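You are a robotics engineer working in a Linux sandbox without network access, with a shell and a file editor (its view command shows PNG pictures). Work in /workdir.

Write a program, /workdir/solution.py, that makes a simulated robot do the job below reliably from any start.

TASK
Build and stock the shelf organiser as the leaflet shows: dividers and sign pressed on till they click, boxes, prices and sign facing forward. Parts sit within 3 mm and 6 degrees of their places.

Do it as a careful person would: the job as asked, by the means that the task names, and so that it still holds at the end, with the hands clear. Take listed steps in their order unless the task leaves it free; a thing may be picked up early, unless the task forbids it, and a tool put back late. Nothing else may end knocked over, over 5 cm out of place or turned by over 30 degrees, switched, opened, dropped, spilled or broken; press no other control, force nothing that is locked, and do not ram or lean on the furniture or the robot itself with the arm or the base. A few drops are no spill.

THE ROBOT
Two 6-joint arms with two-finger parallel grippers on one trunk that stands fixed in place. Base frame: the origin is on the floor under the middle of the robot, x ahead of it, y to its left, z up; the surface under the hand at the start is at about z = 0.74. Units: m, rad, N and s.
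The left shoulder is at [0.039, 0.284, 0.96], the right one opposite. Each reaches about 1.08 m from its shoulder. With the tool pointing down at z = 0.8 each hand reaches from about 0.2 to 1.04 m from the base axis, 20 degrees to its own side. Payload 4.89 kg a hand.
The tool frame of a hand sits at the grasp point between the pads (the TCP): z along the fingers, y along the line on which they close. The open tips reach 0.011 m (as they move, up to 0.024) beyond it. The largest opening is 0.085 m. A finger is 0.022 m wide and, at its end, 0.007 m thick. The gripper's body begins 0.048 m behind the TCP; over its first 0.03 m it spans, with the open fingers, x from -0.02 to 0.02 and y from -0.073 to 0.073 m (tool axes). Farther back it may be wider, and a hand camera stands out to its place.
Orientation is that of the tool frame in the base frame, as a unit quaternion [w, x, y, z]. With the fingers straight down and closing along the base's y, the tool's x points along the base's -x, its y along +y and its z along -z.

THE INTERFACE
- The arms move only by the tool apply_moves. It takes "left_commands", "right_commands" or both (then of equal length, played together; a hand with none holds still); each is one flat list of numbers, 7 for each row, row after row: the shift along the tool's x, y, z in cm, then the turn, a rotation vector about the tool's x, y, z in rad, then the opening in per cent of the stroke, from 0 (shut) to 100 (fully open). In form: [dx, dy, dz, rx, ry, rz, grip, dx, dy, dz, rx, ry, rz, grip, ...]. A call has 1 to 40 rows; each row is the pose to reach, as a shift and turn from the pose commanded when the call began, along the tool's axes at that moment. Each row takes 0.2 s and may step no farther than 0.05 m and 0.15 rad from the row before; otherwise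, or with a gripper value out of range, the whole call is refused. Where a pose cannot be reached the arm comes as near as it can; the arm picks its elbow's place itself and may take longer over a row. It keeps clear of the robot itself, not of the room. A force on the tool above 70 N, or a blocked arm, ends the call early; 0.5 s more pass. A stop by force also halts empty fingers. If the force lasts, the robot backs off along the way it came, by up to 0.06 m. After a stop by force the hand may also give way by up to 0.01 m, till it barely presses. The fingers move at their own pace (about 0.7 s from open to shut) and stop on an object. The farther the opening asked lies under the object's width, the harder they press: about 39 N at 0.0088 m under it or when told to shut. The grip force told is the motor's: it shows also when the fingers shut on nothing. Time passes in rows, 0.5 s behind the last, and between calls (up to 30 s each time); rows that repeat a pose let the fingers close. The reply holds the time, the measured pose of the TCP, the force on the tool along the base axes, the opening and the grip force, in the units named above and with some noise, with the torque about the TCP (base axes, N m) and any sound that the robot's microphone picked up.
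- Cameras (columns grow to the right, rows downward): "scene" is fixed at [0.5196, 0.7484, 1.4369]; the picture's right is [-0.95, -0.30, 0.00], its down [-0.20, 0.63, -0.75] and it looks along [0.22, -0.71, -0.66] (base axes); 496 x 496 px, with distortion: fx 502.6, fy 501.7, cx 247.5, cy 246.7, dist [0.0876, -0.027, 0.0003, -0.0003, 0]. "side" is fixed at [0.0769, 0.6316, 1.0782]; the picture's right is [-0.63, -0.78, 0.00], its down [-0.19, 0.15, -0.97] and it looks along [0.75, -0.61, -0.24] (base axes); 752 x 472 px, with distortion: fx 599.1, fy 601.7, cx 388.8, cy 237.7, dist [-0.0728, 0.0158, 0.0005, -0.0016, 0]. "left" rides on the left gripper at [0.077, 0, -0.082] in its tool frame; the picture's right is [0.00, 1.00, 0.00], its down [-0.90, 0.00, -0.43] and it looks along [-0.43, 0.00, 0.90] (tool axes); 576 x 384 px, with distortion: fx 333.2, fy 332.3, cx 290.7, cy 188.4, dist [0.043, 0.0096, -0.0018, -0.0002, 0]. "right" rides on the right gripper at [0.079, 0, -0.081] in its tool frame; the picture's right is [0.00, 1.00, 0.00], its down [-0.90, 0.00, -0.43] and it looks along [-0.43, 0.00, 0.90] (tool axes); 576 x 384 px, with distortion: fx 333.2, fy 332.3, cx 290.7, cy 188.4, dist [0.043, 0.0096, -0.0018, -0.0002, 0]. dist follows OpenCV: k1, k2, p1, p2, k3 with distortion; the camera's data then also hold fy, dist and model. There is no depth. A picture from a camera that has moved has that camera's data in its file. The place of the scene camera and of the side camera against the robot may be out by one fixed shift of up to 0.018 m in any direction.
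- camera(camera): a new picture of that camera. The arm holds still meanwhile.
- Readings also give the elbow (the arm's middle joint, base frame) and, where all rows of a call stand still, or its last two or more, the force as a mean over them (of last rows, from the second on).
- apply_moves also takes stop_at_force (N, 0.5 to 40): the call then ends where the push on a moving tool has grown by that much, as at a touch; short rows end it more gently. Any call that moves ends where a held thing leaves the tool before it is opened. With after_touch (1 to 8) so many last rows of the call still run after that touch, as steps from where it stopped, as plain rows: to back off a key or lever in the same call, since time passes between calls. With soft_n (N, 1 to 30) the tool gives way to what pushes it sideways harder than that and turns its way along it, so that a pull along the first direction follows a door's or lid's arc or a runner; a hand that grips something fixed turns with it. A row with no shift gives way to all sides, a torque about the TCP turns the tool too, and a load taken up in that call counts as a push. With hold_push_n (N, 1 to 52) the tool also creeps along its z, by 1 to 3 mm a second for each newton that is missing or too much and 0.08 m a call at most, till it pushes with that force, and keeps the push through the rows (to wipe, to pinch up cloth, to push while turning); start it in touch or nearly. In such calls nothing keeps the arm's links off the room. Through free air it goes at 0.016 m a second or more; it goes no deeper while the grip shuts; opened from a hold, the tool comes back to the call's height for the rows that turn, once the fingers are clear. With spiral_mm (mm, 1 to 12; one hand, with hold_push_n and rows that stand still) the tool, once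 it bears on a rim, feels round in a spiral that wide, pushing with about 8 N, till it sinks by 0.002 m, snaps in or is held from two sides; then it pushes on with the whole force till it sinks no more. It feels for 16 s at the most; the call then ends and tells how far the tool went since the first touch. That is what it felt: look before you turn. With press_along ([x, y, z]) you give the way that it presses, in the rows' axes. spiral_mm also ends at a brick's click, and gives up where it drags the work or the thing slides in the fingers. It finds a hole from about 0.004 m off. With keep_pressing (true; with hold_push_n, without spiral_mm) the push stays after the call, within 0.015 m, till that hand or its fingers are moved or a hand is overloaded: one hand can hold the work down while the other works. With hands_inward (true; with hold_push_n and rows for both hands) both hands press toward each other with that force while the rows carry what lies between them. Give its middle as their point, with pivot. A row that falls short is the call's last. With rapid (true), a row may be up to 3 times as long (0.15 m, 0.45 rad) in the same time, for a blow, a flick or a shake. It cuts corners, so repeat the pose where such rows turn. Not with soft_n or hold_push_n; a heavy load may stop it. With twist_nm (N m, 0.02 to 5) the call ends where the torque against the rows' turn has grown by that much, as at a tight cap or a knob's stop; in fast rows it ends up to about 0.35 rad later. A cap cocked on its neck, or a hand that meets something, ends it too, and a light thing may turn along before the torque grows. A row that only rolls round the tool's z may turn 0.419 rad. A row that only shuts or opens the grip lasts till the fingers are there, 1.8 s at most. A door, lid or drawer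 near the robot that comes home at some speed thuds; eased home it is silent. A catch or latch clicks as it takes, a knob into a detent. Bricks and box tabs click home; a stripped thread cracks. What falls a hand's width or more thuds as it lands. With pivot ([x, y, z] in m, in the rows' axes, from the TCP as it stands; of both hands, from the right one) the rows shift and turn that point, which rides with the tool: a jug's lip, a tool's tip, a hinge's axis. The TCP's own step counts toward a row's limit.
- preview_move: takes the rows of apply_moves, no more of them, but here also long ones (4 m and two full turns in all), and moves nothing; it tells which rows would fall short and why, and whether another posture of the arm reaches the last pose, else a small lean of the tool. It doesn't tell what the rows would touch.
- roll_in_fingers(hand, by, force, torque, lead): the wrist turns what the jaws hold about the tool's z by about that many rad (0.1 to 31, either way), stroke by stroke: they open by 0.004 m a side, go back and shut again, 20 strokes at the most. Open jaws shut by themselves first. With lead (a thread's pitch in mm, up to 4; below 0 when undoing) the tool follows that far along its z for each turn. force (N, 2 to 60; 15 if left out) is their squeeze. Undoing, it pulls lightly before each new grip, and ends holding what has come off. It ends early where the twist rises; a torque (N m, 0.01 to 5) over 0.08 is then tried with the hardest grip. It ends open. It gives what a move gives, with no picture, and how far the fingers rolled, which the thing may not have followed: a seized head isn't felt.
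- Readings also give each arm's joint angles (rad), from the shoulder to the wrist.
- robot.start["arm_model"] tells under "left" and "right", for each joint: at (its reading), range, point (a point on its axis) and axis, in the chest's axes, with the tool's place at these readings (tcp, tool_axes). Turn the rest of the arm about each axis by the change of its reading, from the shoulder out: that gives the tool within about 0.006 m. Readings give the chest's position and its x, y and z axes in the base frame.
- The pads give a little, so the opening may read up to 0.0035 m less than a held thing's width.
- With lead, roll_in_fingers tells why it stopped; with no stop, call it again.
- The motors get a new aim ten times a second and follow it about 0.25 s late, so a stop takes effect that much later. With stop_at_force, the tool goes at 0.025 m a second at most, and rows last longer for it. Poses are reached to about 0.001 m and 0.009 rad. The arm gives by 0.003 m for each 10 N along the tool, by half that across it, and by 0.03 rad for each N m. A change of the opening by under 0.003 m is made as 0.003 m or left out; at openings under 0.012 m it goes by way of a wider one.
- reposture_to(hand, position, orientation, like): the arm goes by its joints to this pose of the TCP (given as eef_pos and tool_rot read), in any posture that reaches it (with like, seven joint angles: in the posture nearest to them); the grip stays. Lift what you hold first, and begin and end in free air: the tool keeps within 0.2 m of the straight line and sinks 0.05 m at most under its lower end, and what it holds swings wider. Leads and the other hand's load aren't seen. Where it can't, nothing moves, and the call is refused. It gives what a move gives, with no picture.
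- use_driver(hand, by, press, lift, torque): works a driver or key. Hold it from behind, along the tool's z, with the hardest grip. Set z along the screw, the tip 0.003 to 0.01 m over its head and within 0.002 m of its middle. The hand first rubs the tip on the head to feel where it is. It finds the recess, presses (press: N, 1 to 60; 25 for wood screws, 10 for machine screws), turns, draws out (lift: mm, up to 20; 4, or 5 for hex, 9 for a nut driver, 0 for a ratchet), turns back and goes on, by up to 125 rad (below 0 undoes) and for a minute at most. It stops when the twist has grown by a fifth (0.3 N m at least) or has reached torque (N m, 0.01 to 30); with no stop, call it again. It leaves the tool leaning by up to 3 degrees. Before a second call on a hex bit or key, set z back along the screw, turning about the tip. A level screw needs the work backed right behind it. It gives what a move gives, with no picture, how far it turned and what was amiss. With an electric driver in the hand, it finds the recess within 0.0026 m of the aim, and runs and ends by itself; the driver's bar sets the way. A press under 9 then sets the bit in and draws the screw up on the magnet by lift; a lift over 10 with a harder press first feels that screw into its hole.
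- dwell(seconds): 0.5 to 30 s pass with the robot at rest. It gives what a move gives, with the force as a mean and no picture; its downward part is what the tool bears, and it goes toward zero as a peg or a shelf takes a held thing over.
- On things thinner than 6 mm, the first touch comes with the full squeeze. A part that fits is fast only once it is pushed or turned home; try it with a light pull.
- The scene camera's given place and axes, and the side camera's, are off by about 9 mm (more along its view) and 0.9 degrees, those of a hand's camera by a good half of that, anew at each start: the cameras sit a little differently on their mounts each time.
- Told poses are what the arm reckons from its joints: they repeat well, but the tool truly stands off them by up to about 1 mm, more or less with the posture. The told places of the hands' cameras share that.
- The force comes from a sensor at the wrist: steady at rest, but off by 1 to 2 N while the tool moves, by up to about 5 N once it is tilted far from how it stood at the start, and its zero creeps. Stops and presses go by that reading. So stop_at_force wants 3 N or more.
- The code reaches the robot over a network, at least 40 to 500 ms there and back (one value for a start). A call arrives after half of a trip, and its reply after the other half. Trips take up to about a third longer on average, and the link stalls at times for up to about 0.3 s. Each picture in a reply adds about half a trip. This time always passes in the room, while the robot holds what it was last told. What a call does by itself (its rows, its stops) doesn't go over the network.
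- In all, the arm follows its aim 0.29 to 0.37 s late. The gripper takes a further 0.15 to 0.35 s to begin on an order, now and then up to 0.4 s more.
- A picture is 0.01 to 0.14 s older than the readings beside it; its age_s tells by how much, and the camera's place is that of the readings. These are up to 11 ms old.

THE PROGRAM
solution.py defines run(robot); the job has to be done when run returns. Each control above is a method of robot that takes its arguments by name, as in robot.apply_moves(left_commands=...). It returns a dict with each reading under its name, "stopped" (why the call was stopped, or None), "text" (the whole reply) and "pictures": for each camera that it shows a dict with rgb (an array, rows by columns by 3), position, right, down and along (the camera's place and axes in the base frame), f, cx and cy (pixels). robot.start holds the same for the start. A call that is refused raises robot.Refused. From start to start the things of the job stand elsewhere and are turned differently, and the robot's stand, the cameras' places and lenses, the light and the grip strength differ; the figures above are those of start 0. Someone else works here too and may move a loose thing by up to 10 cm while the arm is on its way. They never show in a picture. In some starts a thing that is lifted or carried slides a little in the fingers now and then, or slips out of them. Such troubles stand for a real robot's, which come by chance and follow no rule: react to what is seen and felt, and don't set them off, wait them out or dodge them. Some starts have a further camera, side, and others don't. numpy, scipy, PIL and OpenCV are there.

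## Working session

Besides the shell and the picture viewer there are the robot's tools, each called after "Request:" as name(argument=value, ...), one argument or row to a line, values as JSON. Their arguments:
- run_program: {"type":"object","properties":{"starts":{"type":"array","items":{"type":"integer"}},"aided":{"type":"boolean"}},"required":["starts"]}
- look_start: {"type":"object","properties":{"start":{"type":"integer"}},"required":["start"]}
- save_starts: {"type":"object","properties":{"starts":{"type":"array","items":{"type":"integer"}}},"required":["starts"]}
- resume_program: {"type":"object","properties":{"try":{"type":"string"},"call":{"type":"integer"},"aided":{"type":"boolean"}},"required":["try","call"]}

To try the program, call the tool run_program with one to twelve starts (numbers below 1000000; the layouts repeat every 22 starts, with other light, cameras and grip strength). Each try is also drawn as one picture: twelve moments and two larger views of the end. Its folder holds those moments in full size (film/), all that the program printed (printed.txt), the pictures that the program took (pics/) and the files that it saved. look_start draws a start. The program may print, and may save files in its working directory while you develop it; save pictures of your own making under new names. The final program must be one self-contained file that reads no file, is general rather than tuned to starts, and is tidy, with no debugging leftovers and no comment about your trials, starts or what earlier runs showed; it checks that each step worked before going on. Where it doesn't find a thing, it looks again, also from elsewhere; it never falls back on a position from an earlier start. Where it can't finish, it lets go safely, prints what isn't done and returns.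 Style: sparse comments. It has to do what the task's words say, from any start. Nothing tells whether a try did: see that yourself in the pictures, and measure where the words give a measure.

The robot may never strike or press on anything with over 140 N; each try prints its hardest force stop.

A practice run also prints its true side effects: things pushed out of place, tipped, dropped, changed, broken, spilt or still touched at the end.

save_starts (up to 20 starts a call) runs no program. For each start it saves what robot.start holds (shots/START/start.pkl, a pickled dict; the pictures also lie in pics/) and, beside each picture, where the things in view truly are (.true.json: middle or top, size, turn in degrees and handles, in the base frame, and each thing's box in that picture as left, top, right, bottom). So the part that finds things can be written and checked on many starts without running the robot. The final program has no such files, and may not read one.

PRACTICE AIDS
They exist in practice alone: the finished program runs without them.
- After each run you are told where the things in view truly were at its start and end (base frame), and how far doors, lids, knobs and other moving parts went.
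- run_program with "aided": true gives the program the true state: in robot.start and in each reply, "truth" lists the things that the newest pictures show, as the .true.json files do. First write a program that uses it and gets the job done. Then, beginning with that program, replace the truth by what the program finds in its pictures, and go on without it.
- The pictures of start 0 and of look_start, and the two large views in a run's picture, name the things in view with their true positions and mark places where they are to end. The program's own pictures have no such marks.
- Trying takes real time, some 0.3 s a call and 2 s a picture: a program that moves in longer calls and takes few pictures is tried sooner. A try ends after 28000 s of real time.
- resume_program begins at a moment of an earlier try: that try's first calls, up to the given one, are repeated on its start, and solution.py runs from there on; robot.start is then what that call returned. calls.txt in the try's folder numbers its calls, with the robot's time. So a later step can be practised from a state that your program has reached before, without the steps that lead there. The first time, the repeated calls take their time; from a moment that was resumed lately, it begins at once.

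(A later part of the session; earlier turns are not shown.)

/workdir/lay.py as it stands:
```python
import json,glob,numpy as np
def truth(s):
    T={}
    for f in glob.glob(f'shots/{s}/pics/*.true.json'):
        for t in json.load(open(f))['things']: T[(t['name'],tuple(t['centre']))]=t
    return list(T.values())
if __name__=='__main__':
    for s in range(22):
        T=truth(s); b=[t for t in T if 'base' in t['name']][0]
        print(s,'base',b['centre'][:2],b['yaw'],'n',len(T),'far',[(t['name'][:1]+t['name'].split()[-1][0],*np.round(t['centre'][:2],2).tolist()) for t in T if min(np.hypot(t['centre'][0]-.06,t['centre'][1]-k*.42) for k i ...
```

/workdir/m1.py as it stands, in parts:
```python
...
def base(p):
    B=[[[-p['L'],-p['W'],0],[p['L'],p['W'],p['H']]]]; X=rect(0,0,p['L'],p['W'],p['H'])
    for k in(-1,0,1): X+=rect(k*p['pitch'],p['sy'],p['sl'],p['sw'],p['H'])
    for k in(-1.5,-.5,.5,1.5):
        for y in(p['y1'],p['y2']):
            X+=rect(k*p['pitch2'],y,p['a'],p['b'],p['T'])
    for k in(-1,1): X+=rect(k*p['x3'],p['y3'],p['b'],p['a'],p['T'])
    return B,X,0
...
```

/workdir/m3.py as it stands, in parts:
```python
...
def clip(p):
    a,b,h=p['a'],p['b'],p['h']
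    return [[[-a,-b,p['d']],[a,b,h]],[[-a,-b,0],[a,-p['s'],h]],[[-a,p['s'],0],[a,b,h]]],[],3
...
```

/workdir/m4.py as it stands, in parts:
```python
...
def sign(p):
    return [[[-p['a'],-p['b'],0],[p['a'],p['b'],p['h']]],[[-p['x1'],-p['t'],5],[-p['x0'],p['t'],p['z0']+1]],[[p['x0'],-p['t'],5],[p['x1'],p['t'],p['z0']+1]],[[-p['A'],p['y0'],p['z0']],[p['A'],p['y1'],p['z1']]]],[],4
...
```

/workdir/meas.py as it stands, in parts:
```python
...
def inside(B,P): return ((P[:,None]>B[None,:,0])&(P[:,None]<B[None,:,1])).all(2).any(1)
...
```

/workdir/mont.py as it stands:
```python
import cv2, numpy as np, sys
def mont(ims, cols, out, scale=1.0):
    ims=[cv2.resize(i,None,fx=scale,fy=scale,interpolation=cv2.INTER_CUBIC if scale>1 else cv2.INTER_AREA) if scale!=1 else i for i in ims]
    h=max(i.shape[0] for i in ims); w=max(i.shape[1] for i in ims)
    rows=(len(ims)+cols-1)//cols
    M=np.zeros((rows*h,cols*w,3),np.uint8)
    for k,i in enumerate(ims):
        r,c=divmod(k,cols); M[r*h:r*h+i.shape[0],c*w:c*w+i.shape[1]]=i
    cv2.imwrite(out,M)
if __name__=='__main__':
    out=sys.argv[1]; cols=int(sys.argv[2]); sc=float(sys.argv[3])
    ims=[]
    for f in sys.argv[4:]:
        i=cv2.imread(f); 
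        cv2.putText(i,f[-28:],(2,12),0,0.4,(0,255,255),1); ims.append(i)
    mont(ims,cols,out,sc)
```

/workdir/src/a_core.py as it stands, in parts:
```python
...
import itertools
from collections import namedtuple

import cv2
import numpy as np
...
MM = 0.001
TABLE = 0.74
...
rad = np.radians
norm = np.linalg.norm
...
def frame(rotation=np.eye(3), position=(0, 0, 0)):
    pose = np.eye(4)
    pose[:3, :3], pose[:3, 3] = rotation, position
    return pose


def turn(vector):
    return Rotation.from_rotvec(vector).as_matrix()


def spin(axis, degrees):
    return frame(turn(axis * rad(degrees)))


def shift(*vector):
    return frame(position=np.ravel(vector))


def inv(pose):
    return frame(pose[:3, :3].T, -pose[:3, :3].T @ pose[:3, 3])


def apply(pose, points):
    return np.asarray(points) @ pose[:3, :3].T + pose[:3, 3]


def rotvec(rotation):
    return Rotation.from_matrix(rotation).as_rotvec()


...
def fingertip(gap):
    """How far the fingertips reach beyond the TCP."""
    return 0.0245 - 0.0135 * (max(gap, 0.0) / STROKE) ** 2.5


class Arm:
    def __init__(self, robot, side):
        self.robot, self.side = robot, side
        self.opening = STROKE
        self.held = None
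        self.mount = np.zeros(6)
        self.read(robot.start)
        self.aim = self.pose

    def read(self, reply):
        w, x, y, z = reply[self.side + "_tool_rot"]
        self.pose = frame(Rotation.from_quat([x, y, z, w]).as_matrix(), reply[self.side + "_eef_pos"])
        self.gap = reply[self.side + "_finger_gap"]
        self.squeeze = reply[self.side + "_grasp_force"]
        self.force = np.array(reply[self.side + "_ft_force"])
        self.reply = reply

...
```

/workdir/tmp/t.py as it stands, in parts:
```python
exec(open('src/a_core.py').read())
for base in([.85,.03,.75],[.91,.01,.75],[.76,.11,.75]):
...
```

View /workdir/tmp/a.png

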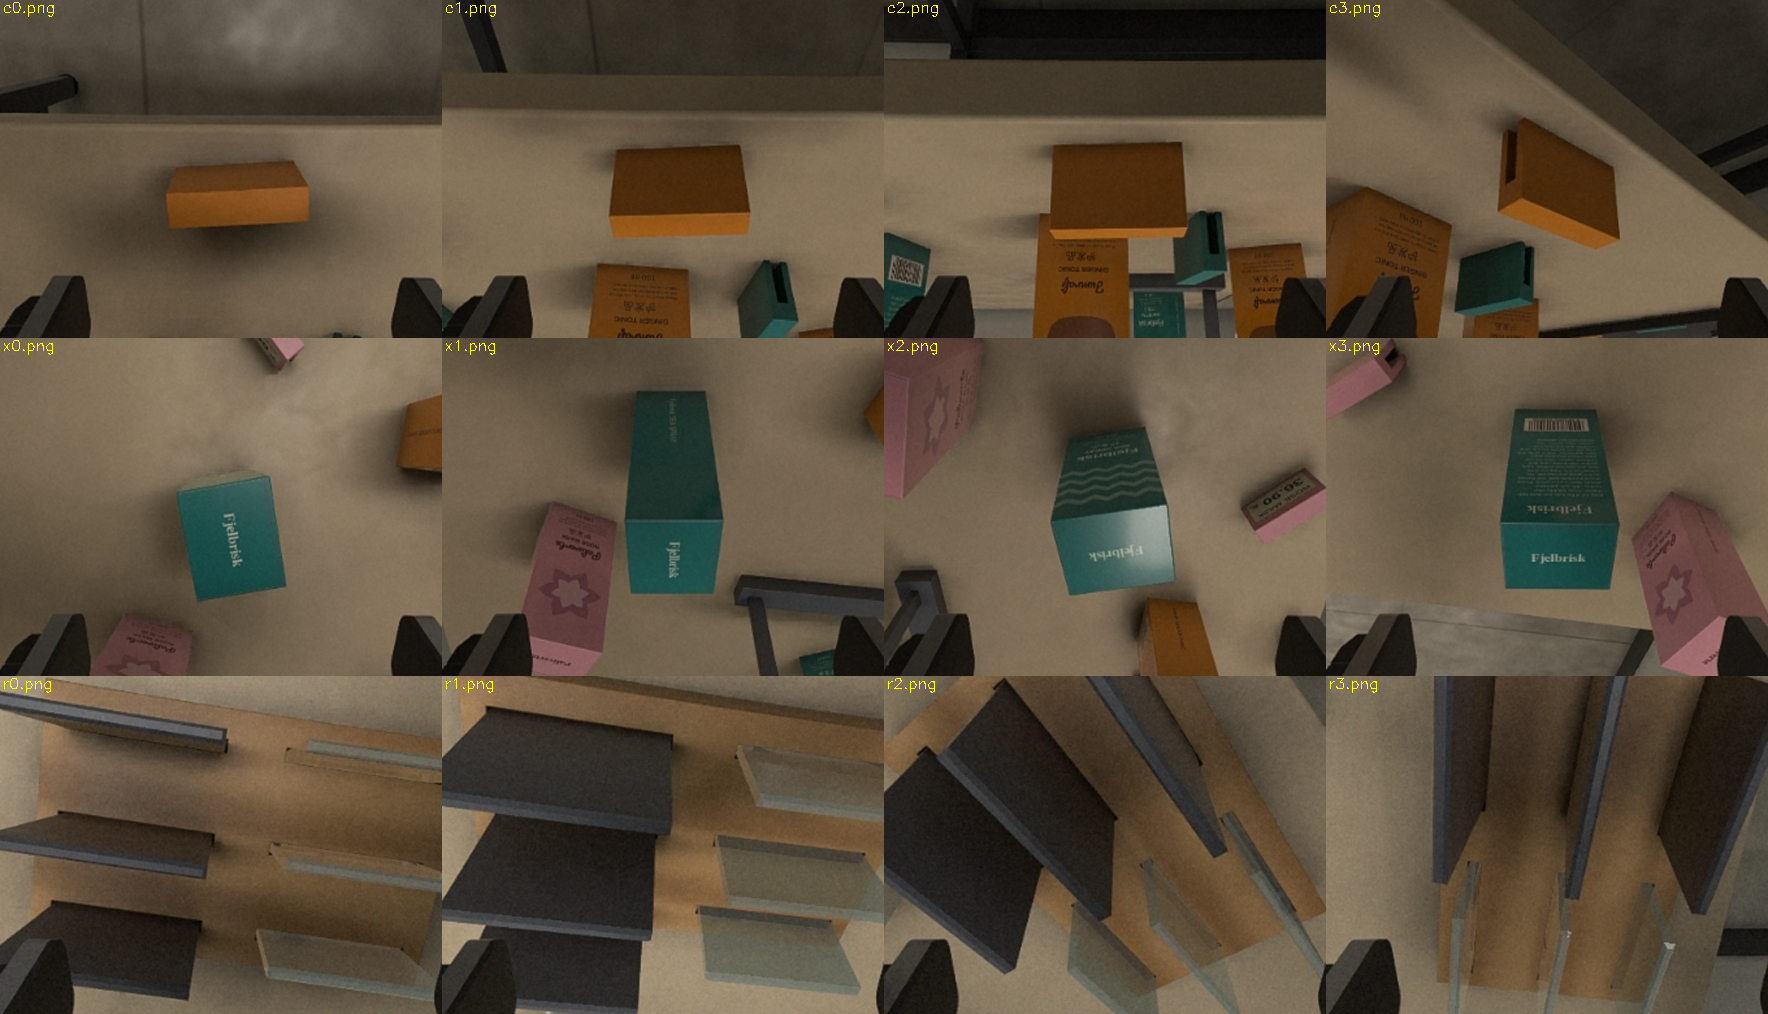

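```bash
cd /workdir; cat > src/b_shapes.py <<'E'


# ---------------------------------------------------------------- shapes

TAN, WOOD, ORANGE, PINK, RED, TEAL, WHITE, DARK = (1 << k for k in range(8))
LANES = {PINK: -85, TEAL: 0, ORANGE: 85}
COLOUR_NAMES = {PINK: "pink", TEAL: "teal", ORANGE: "orange"}
CORNERS = np.array(list(itertools.product((-1, 1), repeat=3)))
UPRIGHT, OVERTURNED = np.eye(4), spin(X, 180)
ON_FACE = [spin(X, 90), spin(X, -90)]
ON_SIDE = [spin(Y, 90), spin(Y, -90)]


class Solid(namedtuple("Solid", "centre axes half")):
    """A set of oriented blocks."""

    @staticmethod
    def of(blocks):
        limits = np.sort(np.reshape(blocks, (-1, 3, 2)) * MM)
        return Solid(limits.mean(2), np.tile(np.eye(3), (len(limits), 1, 1)), np.diff(limits)[..., 0] / 2)

    @staticmethod
    def join(solids):
        return Solid(*(np.concatenate(field) for field in zip(Solid.of([]), *solids)))

    def at(self, pose):
        return Solid(apply(pose, self.centre), pose[:3, :3] @ self.axes, self.half)

    def grown(self, margin):
        return Solid(self.centre, self.axes, self.half + margin)

    def only(self, chosen):
        return Solid(*(field[chosen] for field in self))

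    def corners(self):
        return self.centre[:, None] + (CORNERS * self.half[:, None]) @ self.axes.transpose(0, 2, 1)

    def local(self, points):
        return (points - self.centre[:, None]) @ self.axes

    def distance(self, points):
        """From each block to each point."""
        return norm(np.maximum(abs(self.local(points)) - self.half[:, None], 0), axis=2)

    def hides(self, points, eye):
        middle = points.mean(0)
        sight = np.linspace(middle, eye, 12)
        slack = norm(points - middle, axis=1).max() + norm(eye - middle) / 20
        near = self.only(self.distance(sight).min(1) < slack)
        start, half = near.local(points), near.half[:, None]
        way = near.local(eye[None]) - start + 1e-12
        a, b = (-half - start) / way, (half - start) / way
        enter, leave = np.minimum(a, b).max(2), np.maximum(a, b).min(2)
        return ((enter < leave) & (leave > 0) & (enter < 1)).any(0)


def both(x0, x1, *rest):
    return [(x0, x1, *rest), (-x1, -x0, *rest)]


def edge_samples(solid, spacing):
    points, ways = [], []
    for centre, half in zip(solid.centre, solid.half):
        for axis in np.flatnonzero(half):
            count = max(2, round(2 * half[axis] / spacing))
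            for corner in np.unique(CORNERS * half * (np.arange(3) != axis), axis=0):
                for f in (2 * np.arange(count) + 1) / count - 1:
                    points.append(centre + corner + f * half * np.eye(3)[axis])
                    ways.append(np.eye(3)[axis])
    return np.reshape(points, (-1, 3)), np.reshape(ways, (-1, 3))


def lattice(centre, half, spacing):
    counts = np.maximum(np.round(2 * half / spacing), 1)
    return centre + half * np.array(list(itertools.product(*((2 * np.arange(n) + 1) / n - 1 for n in counts))))


class Shape:
    """Blocks (x0, x1, y0, y1, z0, z1) in mm, z up from the foot and the front toward -y.

    Lines are further rectangles that show; marks are (rectangle, colour) that tell the front,
    where colour None is any but the part's own.
    """

    def __init__(self, name, blocks, rests=(UPRIGHT,), lines=(), marks=(), two_faced=False):
        self.name, self.rests = name, rests
        self.solid = Solid.of(blocks)
        self.vertices = self.solid.corners().reshape(-1, 3)
        low, high = self.vertices.min(0), self.vertices.max(0)
        self.centre, self.size = (low + high) / 2, high - low
        self.radius = norm(self.size) / 2
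        self.hull = Solid.of(np.c_[low, high] / MM)
        self.alike = [UPRIGHT, spin(Z, 180)] if two_faced else [UPRIGHT]
        spacing = max(2 * MM, self.radius / 30)
        points, ways = edge_samples(self.solid, spacing)
        filled = sum((self.solid.distance(points + 0.3 * MM * corner) == 0).any(0) * 1 for corner in CORNERS)
        drawn = edge_samples(Solid.of(list(lines)), spacing)
        self.edges = np.r_[points[filled == 2], drawn[0]]
        self.ways = np.r_[ways[filled == 2], drawn[1]]
        self.skin = np.concatenate([lattice(centre + sign * half * axis, half * (1 - axis), 2.5 * spacing)
                                    for centre, _, half in zip(*self.solid)
                                    for axis in np.eye(3) for sign in (-1, 1)])
        patches = Solid.of([patch for patch, _ in marks])
        self.marks = [(lattice(centre, half, 3 * MM), colour)
                      for centre, half, (_, colour) in zip(patches.centre, patches.half, marks)]

    def resting(self, rest, x, y, yaw, floor=TABLE):
        """The pose that has the part's middle over x, y."""
        middle = apply(rest, self.centre)
        return (shift(x, y, floor) @ frame(turn(Z * yaw))
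                @ shift(-middle[0], -middle[1], -apply(rest, self.vertices)[:, 2].min()) @ rest)


DIVIDER_X = (-127.5, -42.5, 42.5, 127.5)
DECK = 12
STRIPS = [((x - 24.2, x + 24.2, -88.2, -81.2, DECK, DECK), colour) for colour, x in LANES.items()]
STUDS = ([(x - 2.1, x + 2.1, y - 5.6, y + 5.6, 20, 20) for x in DIVIDER_X for y in (-50, 14)]
         + both(64.4, 75.6, 69.9, 74.1, 20, 20))
PRICE = (-22, 22, -7, -7, 7, 29)

BASE = Shape("base", [(-145, 145, -90, 90, 0, DECK)], lines=[s for s, _ in STRIPS] + STUDS, marks=STRIPS)
DIVIDER = Shape("divider", [(-50, 50, -10, 10, 0, 13), (-50, 50, -2, 2, 0, 46), *both(49, 52.8, -10, 10, 0, 48),
                            *both(59.2, 63, -10, 10, 0, 48), *both(50, 62, -5, 5, 0, 48)],
                [UPRIGHT, ON_FACE[0], OVERTURNED], two_faced=True)
BACK_STOP = Shape("back stop", [(-37, 37, -2.5, 2.5, 0, 85)], ON_FACE[:1], two_faced=True)
FRONT_STOP = Shape("front stop", [(-37, 37, -2.5, 2.5, 0, 64)], ON_FACE[:1], two_faced=True)
CLIP = Shape("price clip", [(-26, 26, -7, 7, 26, 36), (-26, 26, -7, -3, 0, 36), (-26, 26, 3, 7, 0, 36)],
             [UPRIGHT, *ON_FACE, OVERTURNED, *ON_SIDE], marks=[(PRICE, None)])
BOX = Shape("box", [(-27, 27, -22, 22, 0, 120)], [UPRIGHT, *ON_FACE, *ON_SIDE, OVERTURNED],
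            marks=[((-15, 15, 22, 22, 9, 21), None)])
SIGN = Shape("sign", [(-100, 100, -14, 14, 0, 16), *both(78.5, 92, -2.7, 2.7, 0, 127), (-100, 100, -2, 2, 126, 180)],
             [UPRIGHT, spin(X, 93.7), spin(X, -93.7)], marks=[((-95, 95, -2, -2, 130, 176), RED)])
RACK = Shape("rack", [(-100, 100, -64, 64, 0, 20)], two_faced=True)
LEAFLET = Shape("leaflet", [(-215, 215, 0, 3, 0, 305)], [spin(X, -31.5)])
SLOTS = [shift(x * MM, y * MM, 4 * MM) for x in (-52, 52) for y in (-45, 0, 45)]


class Part:
    def __init__(self, shape, colour, pose=None):
        self.shape, self.colour, self.pose = shape, colour, pose
        self.place = None

    def __str__(self):
        return f"{COLOUR_NAMES.get(self.colour, '')} {self.shape.name}".strip()

    def at(self, pose):
        return Part(self.shape, self.colour, pose)

    @property
    def middle(self):
        return apply(self.pose, self.shape.centre)

    @property
    def solid(self):
        return self.shape.solid.at(self.pose)


def solid_of(parts):
    return Solid.join(part.solid for part in parts)


def fingers(gap):
    inner, tip = gap / 2 / MM, fingertip(gap) / MM
    blocks = [(-11, 11, inner, inner + 7, tip - 38, tip), (-13.5, 13.5, inner + 1, inner + 14, tip - 40, tip - 7),
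              (-19, 19, inner, inner + 34, tip - 60, tip - 38), (-19, 19, 0, max(64, inner + 34), -100, tip - 60)]
    return Solid.of(blocks + [(x0, x1, -y1, -y0, z0, z1) for x0, x1, y0, y1, z0, z1 in blocks])


HAND_BODY = Solid.of([(-38, 38, -38, 38, -215, -100), (-57, -30, -20, 20, -128, -90), (30, 112, -25, 25, -130, -78)])
E
cat > src/c_vision.py <<'E'


# ---------------------------------------------------------------- pictures

class View:
    """One picture of a hand camera, freed of distortion."""

    def __init__(self, arm, picture):
        self.arm, self.tool, self.gap = arm, arm.pose, arm.gap
        self.lens = np.array([[picture["f"], 0, picture["cx"]], [0, picture["fy"], picture["cy"]], [0, 0, 1]])
        axes = np.array([picture["right"], picture["down"], picture["along"]]).T
        self.told = frame(Rotation.from_matrix(axes).as_matrix(), picture["position"])
        height, width = picture["rgb"].shape[:2]
        u, v = cv2.initUndistortRectifyMap(self.lens, np.array(picture["dist"], float), None, self.lens,
                                           (width, height), cv2.CV_32FC1)
        self.inside = (u > 2) & (v > 2) & (u < width - 3) & (v < height - 3)
        self.image = cv2.GaussianBlur(cv2.remap(picture["rgb"].astype(np.float32), u, v, cv2.INTER_CUBIC,
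                                                borderMode=cv2.BORDER_REPLICATE), (0, 0), 0.6)

    @property
    def camera(self):
        return self.told @ self.arm.mount

    @property
    def matrix(self):
        return self.lens @ inv(self.camera)[:3]

    def project(self, points):
        matrix = self.matrix
        rays = points @ matrix[:, :3].T + matrix[:, 3]
        depth = np.maximum(rays[..., 2:], 0.005)
        return rays[..., :2] / depth, depth

    def chroma(self):
        red, green, blue = np.moveaxis(np.log(cv2.GaussianBlur(self.image, (0, 0), 0.7).clip(0) + 4), 2, 0)
        return red - green, (red + green) / 2 - blue, (red + green + blue) / 3

    @cached_property
    def colours(self):
        """The colour classes of each pixel, taken against the table's colour."""
        red, yellow, light = self.chroma()
        red, yellow = red - self.arm.tint[0], yellow - self.arm.tint[1]
        rosy = red - 0.42 * yellow
        tan = (abs(yellow) < 0.08) & (abs(rosy) < 0.05)
        light -= np.percentile(light[tan], 70) if tan.mean() > 0.03 else np.percentile(light, 90)
        plain = (yellow < -0.05) & (abs(rosy) < 0.1)
        classes = {TAN: tan & (light > -0.7), WOOD: (yellow > 0.11) & (yellow < 0.5) & (abs(rosy) < 0.1),
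                   ORANGE: (yellow > 0.45) & (rosy < 0.15), PINK: (rosy > 0.11) & (red < 0.48) & (yellow < 0.15),
                   RED: (red > 0.48) & (rosy > 0.3), TEAL: (red < -0.2) & (rosy < -0.13),
                   WHITE: plain & (light > -0.35), DARK: (light < -0.5) & (yellow < 0.11) & (abs(rosy) < 0.12)}
        return sum(mask * np.uint8(bit) for bit, mask in classes.items())

    def uncovered(self, solid):
        """The pixels that show neither the fingers nor the solid."""
        mask = self.inside.astype(np.uint8)
        blocks = Solid.join([solid, fingers(self.gap).grown(2 * MM).at(self.tool)])
        for outline, depth in zip(*self.project(blocks.corners())):
            if depth.max() > 0.02:
                cv2.fillConvexPoly(mask, cv2.convexHull(outline.clip(-2e4, 2e4).round().astype(np.int32)), 0)
        return mask

    def sees(self, points, solid):
        pixels, depth = self.project(points)
        seen = (depth[:, 0] > 0.02) & (pixels > 8).all(1) & (pixels < np.array(self.inside.shape[::-1]) - 9).all(1)
        seen[seen] = self.pick(self.inside, pixels[seen])
        if seen.any():
            blocks = Solid.join([solid.grown(-0.2 * MM), fingers(self.gap).grown(1.5 * MM).at(self.tool)])
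            seen[seen] = ~blocks.hides(points[seen], self.camera[:3, 3])
        return seen

    @staticmethod
    def pick(image, pixels):
        return image[tuple(pixels.round().astype(int).T[::-1])]

    def from_above(self, image, corner, cell, size, height):
        """The image as it falls on a level grid whose rows run along y."""
        plane = np.array([[cell, 0, corner[0]], [0, cell, corner[1]], [0, 0, height], [0, 0, 1]])
        matrix = self.matrix @ plane
        ahead = matrix[2, 0] * np.arange(size[0]) + matrix[2, 1] * np.arange(size[1])[:, None] + matrix[2, 2] > 0.03
        level = cv2.warpPerspective(image, matrix, tuple(size), flags=cv2.INTER_LINEAR | cv2.WARP_INVERSE_MAP)
        return level * ahead[..., None]


def table_tint(views):
    """The table's chroma: the commonest one that is not grey and lies at the table's height."""
    samples = []
    for view in views:
        level = view.from_above(np.dstack(view.chroma()), (0.65, -0.5), 0.005, (80, 200), TABLE).reshape(-1, 3)
        samples.append(level[level[:, 2] > np.median(view.chroma()[2]), :2])
    samples = np.concatenate(samples)
    tint = np.median(samples, 0)
    for _ in range(5):
        tint = samples[norm(samples - tint, axis=1) < 0.05].mean(0)
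    return tint


# ---------------------------------------------------------------- fitting parts to edges

class Outline:
    """The edge points of a part that a view shows; pull is their shift in pixels per metre."""

    def __init__(self, part, view, others):
        points = apply(part.pose, part.shape.edges)
        seen = view.sees(points, Solid.join([others, part.solid]))
        pixels, depth = view.project(points[seen])
        matrix = view.matrix[:, :3]
        slope = (matrix[:2] - pixels[..., None] * matrix[2]) / depth[..., None]
        along = (slope @ (part.shape.ways[seen] @ part.pose[:3, :3].T)[..., None])[..., 0]
        length = norm(along, axis=1)
        keep = length * depth[:, 0] > 60
        self.view, self.points, self.pixels = view, points[seen][keep], pixels[keep]
        self.along = along[keep] / length[keep, None]
        self.normal = self.along[:, ::-1] * (-1, 1)
        self.pull = (self.normal[:, None] @ slope[keep])[:, 0]

    def __len__(self):
        return len(self.points)

    def jacobian(self, pivot):
        return np.c_[self.pull @ pivot[:3, :3], np.cross(self.points - pivot[:3, 3], self.pull) @ pivot[:3, :3]]

    def contrast(self, offsets):
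        """The strength of the colour step at all but the outermost offsets along the normals."""
        grid = (self.pixels[:, None, None] + offsets[..., None, None] * self.normal[:, None, None]
                + np.array([-1.5, 0, 1.5])[:, None] * self.along[:, None, None]).astype(np.float32)
        profile = cv2.remap(self.view.image, grid.reshape(len(self), -1, 2), None, cv2.INTER_LINEAR,
                            borderMode=cv2.BORDER_REPLICATE).reshape(len(self), -1, 3, 3).mean(2)
        return norm(profile[:, 2:] - profile[:, :-2], axis=2) * 140 / (profile.mean((1, 2))[:, None] + 40)

    def nearest(self, width):
        """The offset to the likeliest edge within the width, and its weight."""
        offsets = np.arange(-width - 1, width + 1.01, 0.5)
        strength = self.contrast(offsets[None])
        peak = (strength[:, 1:-1] >= strength[:, :-2]) & (strength[:, 1:-1] > strength[:, 2:])
        merit = peak * np.sqrt(strength[:, 1:-1]) * np.exp(-(offsets[2:-2] / width) ** 2)
        best, rows = merit.argmax(1), np.arange(len(self))
        left, middle, right = (strength[rows, best + k] for k in range(3))
        offset = offsets[best + 2] + 0.25 * (left - right) / np.minimum(left - 2 * middle + right, -1e-6)
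        return offset, peak.any(1) * np.clip((middle - 3) / 8, 0, 1)


def outlines(part, views, others):
    return [outline for outline in (Outline(part, view, others) for view in views) if len(outline)]


def twist(vector):
    return frame(turn(vector[3:]), vector[:3])


def robust_step(jacobian, offset, weight, width, spread, drift):
    step = np.zeros(len(spread))
    stiffness = 1 / np.maximum(spread, 1e-7) ** 2
    for scale in (1, 0.5, 0.3, 0.2, 0.2, 0.2):
        weighted = jacobian.T * weight / (1 + ((offset - jacobian @ step) / (scale * width)) ** 2)
        step = np.linalg.solve(weighted @ jacobian + np.diag(stiffness), weighted @ offset - stiffness * drift)
    return step


def sweep(found, pivot, reach):
    """The twist within reach that lays the outlines on the most edges."""
    wide = np.argsort(-reach * np.r_[1, 1, 1, [0.04] * 3])[:3]
    twists = np.zeros((13 ** 3, 6))
    twists[:, wide] = np.array(list(itertools.product(np.linspace(-1, 1, 13), repeat=3))) * reach[wide]
    score = np.zeros(len(twists))
    for outline in found:
        jacobian = outline.jacobian(pivot)
        spacing = np.maximum(abs(jacobian) @ reach / 20, 0.7)
        strength = outline.contrast(np.arange(-21, 22) * spacing[:, None])
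        merit = (strength / (strength + 15))[::2]
        index = np.rint((jacobian / spacing[:, None])[::2] @ twists.T).astype(int) + 20
        score += np.take_along_axis(merit, index.clip(0, 40), 1).sum(0)
    return twists[score.argmax()]


def sliding(mm, degrees):
    return np.array([mm * MM, mm * MM, 0, 0, 0, rad(degrees)])


def fit(part, views, others, reach, pivot=None):
    """Moves the part onto the edges in the views, by a twist about the pivot within about reach."""
    pivot = shift(part.middle) if pivot is None else pivot
    start, total = part.pose, np.zeros(6)
    for stage in ("wide", "narrow", 3, 2, 1.5):
        found = outlines(part, views, others)
        if not found:
            return
        moved = shift(pivot[:3, :3] @ total[:3]) @ pivot
        if stage in ("wide", "narrow"):
            total += sweep(found, moved, reach if stage == "wide" else reach / 4)
        else:
            offset, weight = np.concatenate([outline.nearest(stage) for outline in found], 1)
            jacobian = np.concatenate([outline.jacobian(moved) for outline in found])
            total += robust_step(jacobian, offset, weight, stage, reach / 2, total)
        part.pose = pivot @ twist(total) @ inv(pivot) @ start


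def support(part, views, others):
    """The share of the part's visible edges that the views show where they should be."""
    found = outlines(part, views, others)
    if not found:
        return 0.0
    offset, weight = np.concatenate([outline.nearest(2) for outline in found], 1)
    return (np.minimum(2 * weight, 1) * (abs(offset) < 1)).sum() / (len(offset) + 10)


def tally(part, points, colour, views, others):
    """How many of the part's points show the colour, and how many show at all."""
    points, solid = apply(part.pose, points), Solid.join([others, part.solid])
    hits = count = 0
    for view in views:
        seen = points[view.sees(points, solid)]
        if len(seen):
            pixels = view.project(seen)[0]
            first = np.unique((pixels / 2).round(), axis=0, return_index=True)[1]
            hits += np.count_nonzero(view.pick(view.colours, pixels[first]) & colour)
            count += len(first)
    return hits, count


def hue(part, views, others):
    hits, count = tally(part, part.shape.skin, part.colour, views, others)
    return hits / (count + 3)


def marking(part, views, others):
    """Above zero where the marks show, below zero where they should and do not."""
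    total = 0
    for points, colour in part.shape.marks:
        hits, count = tally(part, points, colour or part.colour, views, others)
        total += (hits if colour else count - hits) - 0.4 * count
    return total


def half_turned(part, axis=Z):
    return shift(part.middle) @ spin(axis, 180) @ shift(-part.middle) @ part.pose


def facing(part, views, others):
    """Turns the part's front the way that its marks say; tells how clearly they do."""
    other = part.at(half_turned(part))
    lead = marking(part, views, others) - marking(other, views, others)
    if lead < 0:
        part.pose = other.pose
    return abs(lead)


def calibrate(arm, base, views):
    """Finds how the hand's camera sits on its mount, together with the base's pose."""
    nothing = Solid.of([])
    spread = np.r_[[0.01] * 3, [0.01] * 3, sliding(20, 5)]
    for width in (24, 20, 16, 12, 8, 6, 4, 3, 2, 2):
        found, pivot = outlines(base, views, nothing), shift(base.middle)
        offset, weight = np.concatenate([outline.nearest(width) for outline in found], 1)
        jacobian = np.concatenate([np.c_[-o.jacobian(o.view.camera), o.jacobian(pivot)] for o in found])
        step = robust_step(jacobian, offset, weight, width, spread, 0)
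        arm.mount = arm.mount @ twist(step[:6])
        base.pose = pivot @ twist(step[6:]) @ inv(pivot) @ base.pose
    return support(base, views, nothing)


# ---------------------------------------------------------------- finding parts

def evidence(views, colour, masks, corner, cell, size, heights):
    """For each height, the share of the views that see the colour at each cell."""
    total = np.zeros((len(heights), size[1], size[0], 2), np.float32)
    for view, mask in zip(views, masks):
        image = np.dstack([(view.colours & colour > 0) * mask, mask]).astype(np.float32)
        for level, height in zip(total, heights):
            level += view.from_above(image, corner, cell, size, height)
    return total[..., 0] / (total[..., 1] + 0.3)


def proposals(part, rest, views, masks, area, count, floor):
    """Resting poses where the part's colour fills its shape and not the space round it."""
    shape = part.shape
    cell = float(np.clip(shape.radius / 18, 3 * MM, 8 * MM))
    corner = np.array(area[0]) - shape.radius
    size = ((np.array(area[1]) + shape.radius - corner) / cell).astype(int)
    top = np.ptp(apply(rest, shape.vertices)[:, 2])
    heights = floor + np.r_[np.array([0.1, 0.4, 0.7, 0.97]) * top, top + 3 * cell]
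    levels = evidence(views, part.colour, masks, corner, cell, size, heights) ** 2
    span = int(shape.radius / cell) + 5
    steps = np.arange(-span, span + 1) * cell
    points = np.stack(np.meshgrid(heights, steps, steps, indexing="ij")[::-1], -1)
    best, yaws = np.full(size[::-1], -1.0), np.zeros(size[::-1])
    for yaw in rad(np.arange(0, 180 if np.allclose(rest, UPRIGHT) else 360, 6)):
        gaps = shape.solid.at(shape.resting(rest, 0, 0, yaw, floor)).distance(points.reshape(-1, 3)).min(0)
        body, halo = gaps < cell / 2, (gaps > 1.5 * cell) & (gaps < 4 * cell)
        kernels = (body / body.sum() - halo / halo.sum()).reshape(points.shape[:3]).astype(np.float32)
        score = sum(cv2.filter2D(level, -1, kernel, borderType=cv2.BORDER_CONSTANT)
                    for level, kernel in zip(levels, kernels))
        yaws[score > best] = yaw
        best = np.maximum(best, score)
    poses = []
    for _ in range(count):
        row, column = np.unravel_index(best.argmax(), best.shape)
        if best[row, column] < 0.08:
            break
        poses.append(shape.resting(rest, *(corner + cell * np.array([column, row])), yaws[row, column], floor))
        cv2.circle(best, (int(column), int(row)), int(0.4 * shape.radius / cell) + 1, -1, -1)
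    return poses


def search(part, views, others, area, rests, count=2, floor=TABLE):
    """Fitted poses of the part within the area with their scores, the best first."""
    masks = [view.uncovered(others.grown(1.5 * MM)) for view in views]
    found = []
    for rest in rests:
        for pose in proposals(part, rest, views, masks, area, count, floor):
            for guess in (part.at(pose), part.at(half_turned(part.at(pose))))[:1 + (part.shape is DIVIDER)]:
                fit(guess, views, others, sliding(max(6, 0.07 * part.shape.radius / MM), 7))
                found.append((support(guess, views, others), hue(guess, views, others), guess.pose))
    return sorted(found, key=lambda entry: -entry[0] * min(entry[1], 0.6))
E
python3 - <<'E'
s=open('src/a_core.py').read()
s=s.replace("from collections import namedtuple\n","from collections import namedtuple\nfrom functools import cached_property\n")
s=s.replace("self.mount = np.zeros(6)\n","self.mount, self.tint = np.eye(4), None\n")
open('src/a_core.py','w').write(s)
E
cat > dv.py <<'E'
import glob,pickle,time,sys,types
for f in sorted(glob.glob('src/[a-y]_*.py')): exec(compile(open(f).read(),f,'exec'))
from mont import mont
from lay import truth
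def load(f):
    arms={s:types.SimpleNamespace(side=s,mount=np.eye(4),tint=None) for s in('left','right')}; out=[]
    for v in pickle.load(open(f,'rb')):
        a=arms[v['side']]; a.pose=v['tool']; a.gap=v['gap']; p=dict(v['pic']); p['rgb']=cv2.imdecode(p['png'],1)
        w=View(a,p); w.tag=v['tag']; out.append(w)
    return arms,out
def draw(v,parts,sc=1.5,others=None):
    im=cv2.resize(np.uint8(v.image.clip(0,255)[...,::-1]),None,fx=sc,fy=sc,interpolation=cv2.INTER_CUBIC)
    for p in parts:
        o=Outline(p,v,solid_of([q for q in parts if q is not p]) if others is None else others)
        for u in o.pixels: cv2.circle(im,tuple(np.round((u+.5)*sc-.5).astype(int)),1 if sc>2 else 0,(0,255,0),-1)
    return im
PAL={TAN:(120,170,200),WOOD:(20,80,130),ORANGE:(0,140,255),PINK:(200,130,255),RED:(0,0,255),TEAL:(160,160,0),WHITE:(255,255,255),DARK:(60,0,0)}
def classes(v):
    im=np.full(v.image.shape,110,np.uint8)
    for k,c in PAL.items(): im[v.colours&k>0]=c
    im[v.uncovered(Solid.of([]))==0]//=2
    return im
def yaw(T): return np.degrees(np.arctan2(T[1,0],T[0,0]))
def desc(T,shape): return f"{apply(T,shape.centre).round(4)} yaw {yaw(T):.1f} up {T[2,:3].round(2)}"
E
cat > t1.py <<'E'
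from dv import *
ims=[]
for s in range(11):
    arms,V=load(f'runs/009_start{s}/views.pkl'); t0=time.time()
    for a in arms.values(): a.tint=table_tint([v for v in V if v.arm is a and v.tag=='survey'])
    S=[v for v in V if v.tag=='survey']
    b=Part(BASE,DARK); r=search(b,S,Solid.of([]),((.65,-.4),(1.1,.4)),[UPRIGHT],1); b.pose=r[0][2]; facing(b,S,Solid.of([]))
    T=[t for t in truth(s) if 'base' in t['name']][0]
    print(s,T['centre'],T['yaw'],'|',np.round(r[0][:2],2),desc(b.pose,BASE),round(time.time()-t0,1))
    for a in arms.values():
        c=b.at(b.pose); q=calibrate(a,c,[v for v in V if v.arm is a])
        print('   ',round(q,2),((c.middle-T['centre'])*1000).round(1)[:2],round(yaw(c.pose)-T['yaw'],1),(a.mount[:3,3]*1000).round(1),np.degrees(rotvec(a.mount[:3,:3])).round(2),round(time.time()-t0,1))
    pickle.dump(({k:(a.mount,a.tint) for k,a in arms.items()},c.pose),open(f'tmp/cal{s}.pkl','wb'))
    if s in(1,3,7,9): ims+=[classes(V[k]) for k in(2,13,16)]
mont(ims,3,'tmp/a.png')
E
python3 t1.py
```

```text
0 [0.876, -0.032, 0.75] 95.0 | [0.42 0.89] [ 0.8808 -0.0334  0.746 ] yaw 94.9 up [-0.  0.  1.] 0.8
    0.86 [ 0.9 -0.7] 0.0 [-3.8 -2.4 -5.8] [0.07 0.6  0.17] 1.3
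    0.79 [ 0.5 -0.4] -0.1 [  4.4   8.8 -12.3] [ 0.18 -0.42  0.46] 1.8
1 [0.762, 0.111, 0.75] -14.0 | [0.39 0.88] [0.7513 0.1187 0.746 ] yaw -13.8 up [-0.  0.  1.] 0.9
    0.86 [-1.   0.4] 0.3 [-8.6  7.6 13.6] [-0.2   0.35  0.18] 1.4
    0.9 [1.  1.2] 0.3 [-5.8  0.7 -5. ] [ 0.35  0.28 -0.35] 1.9
2 [0.845, 0.07, 0.75] -90.0 | [0.4  0.89] [0.8524 0.0657 0.746 ] yaw -90.5 up [-0. -0.  1.] 0.6
    0.82 [ 1.1 -0.8] -0.4 [ 2.6 -3.3  6.5] [-0.61  0.61 -0.  ] 1.0
    0.88 [-0.1 -0.4] -0.4 [ 1.6 -2.3 -0.8] [ 0.33  0.31 -0.28] 1.4
3 [0.845, 0.1, 0.75] -90.0 | [0.33 0.85] [0.8392 0.0922 0.746 ] yaw -90.3 up [-0.  0.  1.] 0.6
    0.82 [ 0.9 -0.8] 0.0 [ 7.8  1.1 -1.9] [-0.63 -0.09 -0.48] 1.5
    0.83 [ 0.8 -0.7] -0.1 [ 6.7 -2.1 -3.7] [-0.43 -0.05 -0.5 ] 2.0
4 [0.897, 0.041, 0.75] -115.0 | [0.39 0.9 ] [0.8948 0.0381 0.746 ] yaw -115.1 up [-0. -0.  1.] 0.8
    0.9 [ 0.8 -0.1] -0.4 [  3.5  -2.9 -11.1] [-0.32  0.21 -0.24] 1.4
    0.83 [0.5 1.7] -0.4 [5.  4.1 4.7] [0.35 0.09 0.23] 1.9
5 [0.821, 0.114, 0.75] 179.0 | [0.41 0.89] [0.8245 0.1112 0.746 ] yaw 178.0 up [0. 0. 1.] 0.7
    0.86 [ 0.7 -1.5] -0.6 [-1.  -1.3  1.1] [ 0.13  0.13 -0.64] 1.2
    0.78 [ 1.  -0.1] -0.6 [ 3.3 -3.1  2.5] [ 0.03  0.23 -0.34] 1.7
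6 [0.878, 0.047, 0.75] 21.0 | [0.55 0.88] [0.875  0.0453 0.746 ] yaw 21.0 up [-0.  0.  1.] 0.6
    0.86 [ 0.6 -1. ] -0.3 [-0.4  3.5 -4.5] [-0.2  0.4  0.3] 1.0
    0.86 [ 1.1 -0.5] -0.3 [ 0.9 -1.1  4.8] [ 0.09  0.01 -0.17] 1.4
7 [0.809, 0.084, 0.75] -94.0 | [0.37 0.88] [0.8098 0.0813 0.746 ] yaw -94.2 up [0. 0. 1.] 0.6
    0.83 [0.1 1.1] -0.2 [-0.6 -1.7 -6.4] [-0.34  0.56 -0.06] 1.0
    0.85 [0.3 0.3] -0.3 [  4.9  -2.3 -18.4] [-0.37 -0.36 -0.08] 1.5
8 [0.88, 0.01, 0.75] 174.0 | [0.35 0.92] [0.8821 0.0048 0.746 ] yaw 173.8 up [-0. -0.  1.] 0.8
    0.8 [-0.1 -0.6] 0.1 [-3.3 -0.9 12.7] [ 0.05 -0.76 -0.08] 1.2
    0.83 [-0.9 -0.4] 0.0 [ 4.7 -1.4 -6. ] [ 0.02 -0.12 -0.52] 1.8
9 [0.878, -0.111, 0.75] -9.0 | [0.44 0.87] [ 0.8824 -0.1095  0.746 ] yaw -9.0 up [-0. -0.  1.] 0.7
    0.88 [ 2.6 -0.5] 0.1 [ 1.5 -1.1 -1.7] [-0.1  -0.06  0.16] 1.1
    0.83 [1.9 0.3] -0.0 [ 2.1 -1.6 -0.4] [ 0.15 -0.22 -0.23] 1.7
10 [0.826, 0.091, 0.75] -89.0 | [0.33 0.84] [0.8174 0.0819 0.746 ] yaw -88.8 up [0. 0. 1.] 0.8
    0.83 [ 0.2 -0.6] 0.3 [-0.8  7.  -1.3] [-0.13  1.07 -0.29] 1.3
    0.86 [ 0.7 -0.1] 0.2 [-3.9 -0.1 11.9] [-0.28  0.46 -0.23] 1.7
```

View /workdir/tmp/a.png

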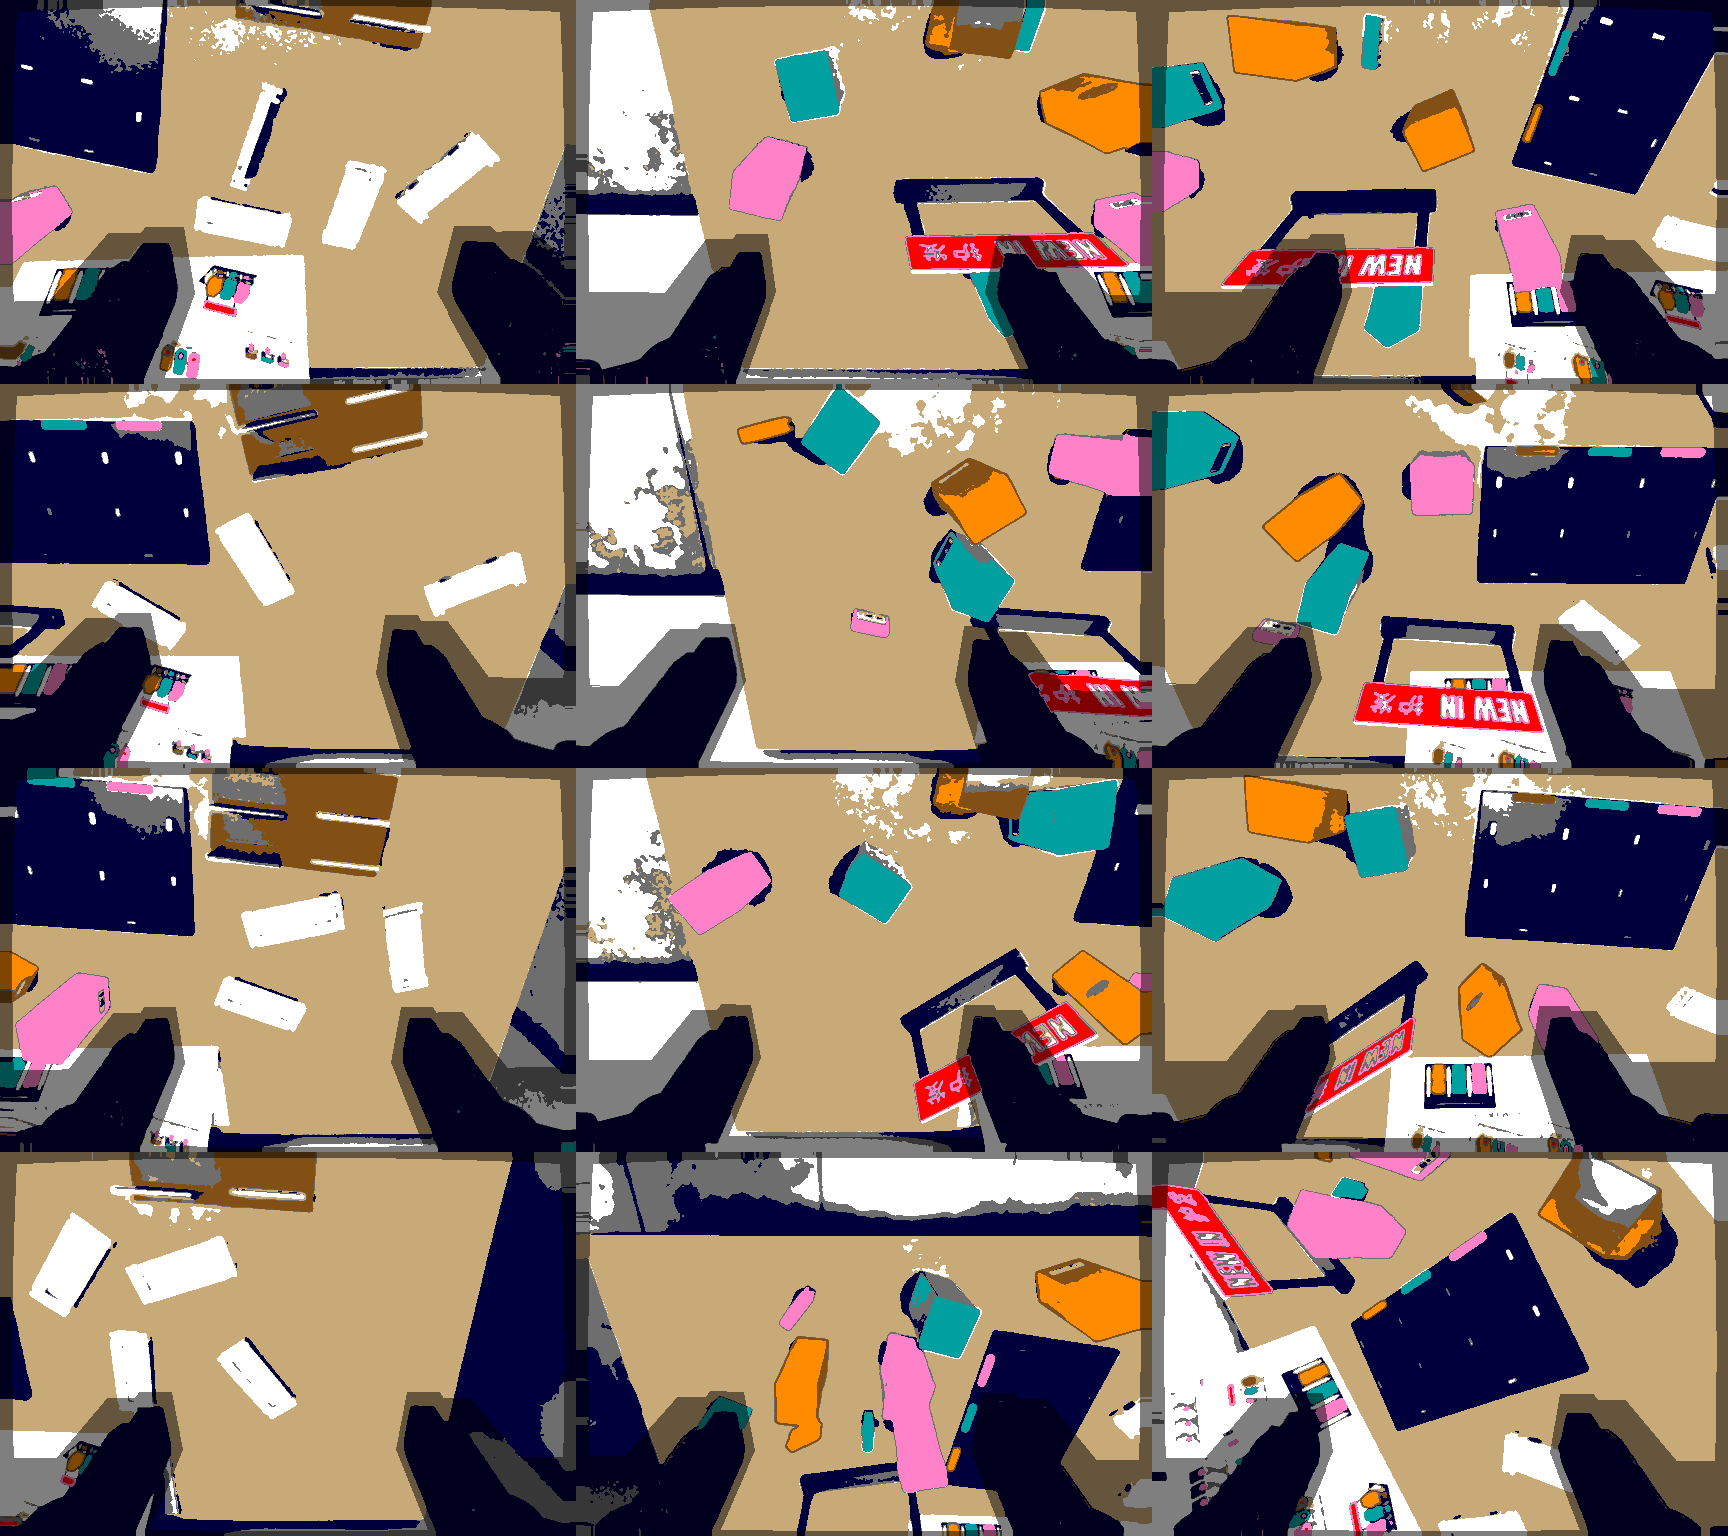

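```bash
cd /workdir; cat > t2.py <<'E'
from dv import *
import dv
rows=[];ims=[]
for s in range(11):
    arms,V=load(f'runs/009_start{s}/views.pkl'); cal,bp=pickle.load(open(f'tmp/cal{s}.pkl','rb'))
    T=[t for t in truth(s) if 'base' in t['name']][0]
    for k,a in arms.items():
        a.mount,a.tint=cal[k]; W=[v for v in V if v.arm is a]; c=Part(BASE,DARK,bp)
        E,Wy=BASE.edges,BASE.ways; m0=a.mount
        keep=E[:,2]>0.0115; BASE.edges,BASE.ways=E[keep],Wy[keep]
        q=calibrate(a,c,W)
        BASE.edges,BASE.ways=E,Wy
        if s<4 or s==9: print(s,round(q,2),((c.middle-T['centre'])*1000).round(1)[:2],(m0[:3,3]*1000).round(1),(a.mount[:3,3]*1000).round(1),np.degrees(rotvec(a.mount[:3,:3])).round(2))
        for o in outlines(c,W,Solid.of([])):
            off,w=o.nearest(3); P=apply(inv(c.pose),o.points); out=o.pull@c.pose[:3,:3]
            for p,of,ww,g in zip(P,off,w,out):
                if ww<.5: continue
                for ax in(0,1):
                    if abs(abs(p[ax])-(.145,.09)[ax])<1e-5 and abs(g[1-ax])<50:
                        eye=apply(inv(c.pose),o.view.camera[:3,3]); near=(eye[ax]-p[ax])*np.sign(p[ax])>0
                        rows.append((ax,round(p[2]*1000),near,of/g[ax]*np.sign(p[ax])*1000))
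        if s==9: ims+=[draw(W[k],[c],2.5)[100:800,200:1200] for k in(5,8)]
R=np.array(rows)
for ax in(0,1):
  for z in(0,12):
    for n in(0,1):
        x=R[(R[:,0]==ax)&(R[:,1]==z)&(R[:,2]==n),3]
        if len(x): print(ax,z,n,len(x),np.percentile(x,[25,50,75]).round(2))
mont(ims,2,'tmp/a.png',.8)
E
python3 t2.py
```

```text
0 0.86 [ 0.6 -0.7] [-3.8 -2.4 -5.8] [-3.5 -2.7 -5.4] [0.05 0.55 0.15]
0 0.86 [-0.  -0.3] [  4.4   8.8 -12.3] [  5.4   9.  -11.5] [ 0.21 -0.52  0.48]
1 0.86 [-1.3  0.6] [-8.6  7.6 13.6] [-8.4  8.  14. ] [-0.13  0.32  0.19]
1 0.84 [0.9 0.9] [-5.8  0.7 -5. ] [-6.1  0.6 -4.5] [ 0.33  0.31 -0.36]
2 0.84 [ 0.8 -0.7] [ 2.6 -3.3  6.5] [ 2.7 -3.3  6.6] [-0.59  0.59  0.02]
2 0.88 [-0.3 -0.5] [ 1.6 -2.3 -0.8] [ 1.3 -2.7 -0.5] [ 0.29  0.36 -0.29]
3 0.84 [ 0.5 -0.7] [ 7.8  1.1 -1.9] [ 7.9  1.  -1.8] [-0.62 -0.11 -0.46]
3 0.84 [ 0.5 -0.8] [ 6.7 -2.1 -3.7] [ 6.4 -2.4 -3.4] [-0.44 -0.01 -0.49]
9 0.86 [ 1.4 -0.3] [ 1.5 -1.1 -1.7] [ 2.1 -0.6 -0.6] [-0.03 -0.17  0.31]
9 0.86 [1.4 0.2] [ 2.1 -1.6 -0.4] [ 0.8 -1.5  0.2] [ 0.18 -0.06 -0.23]
0 0 0 99 [0.19 0.37 0.59]
0 0 1 3609 [-1.62 -1.14 -0.59]
0 12 0 7041 [-0.36 -0.14  0.05]
0 12 1 3622 [-0.05  0.6   1.47]
1 0 0 174 [0.14 0.36 0.53]
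1 0 1 7283 [-1.57 -1.2  -0.73]
1 12 0 10023 [-0.54 -0.25  0.01]
1 12 1 7205 [-1.24 -0.12  0.67]
```

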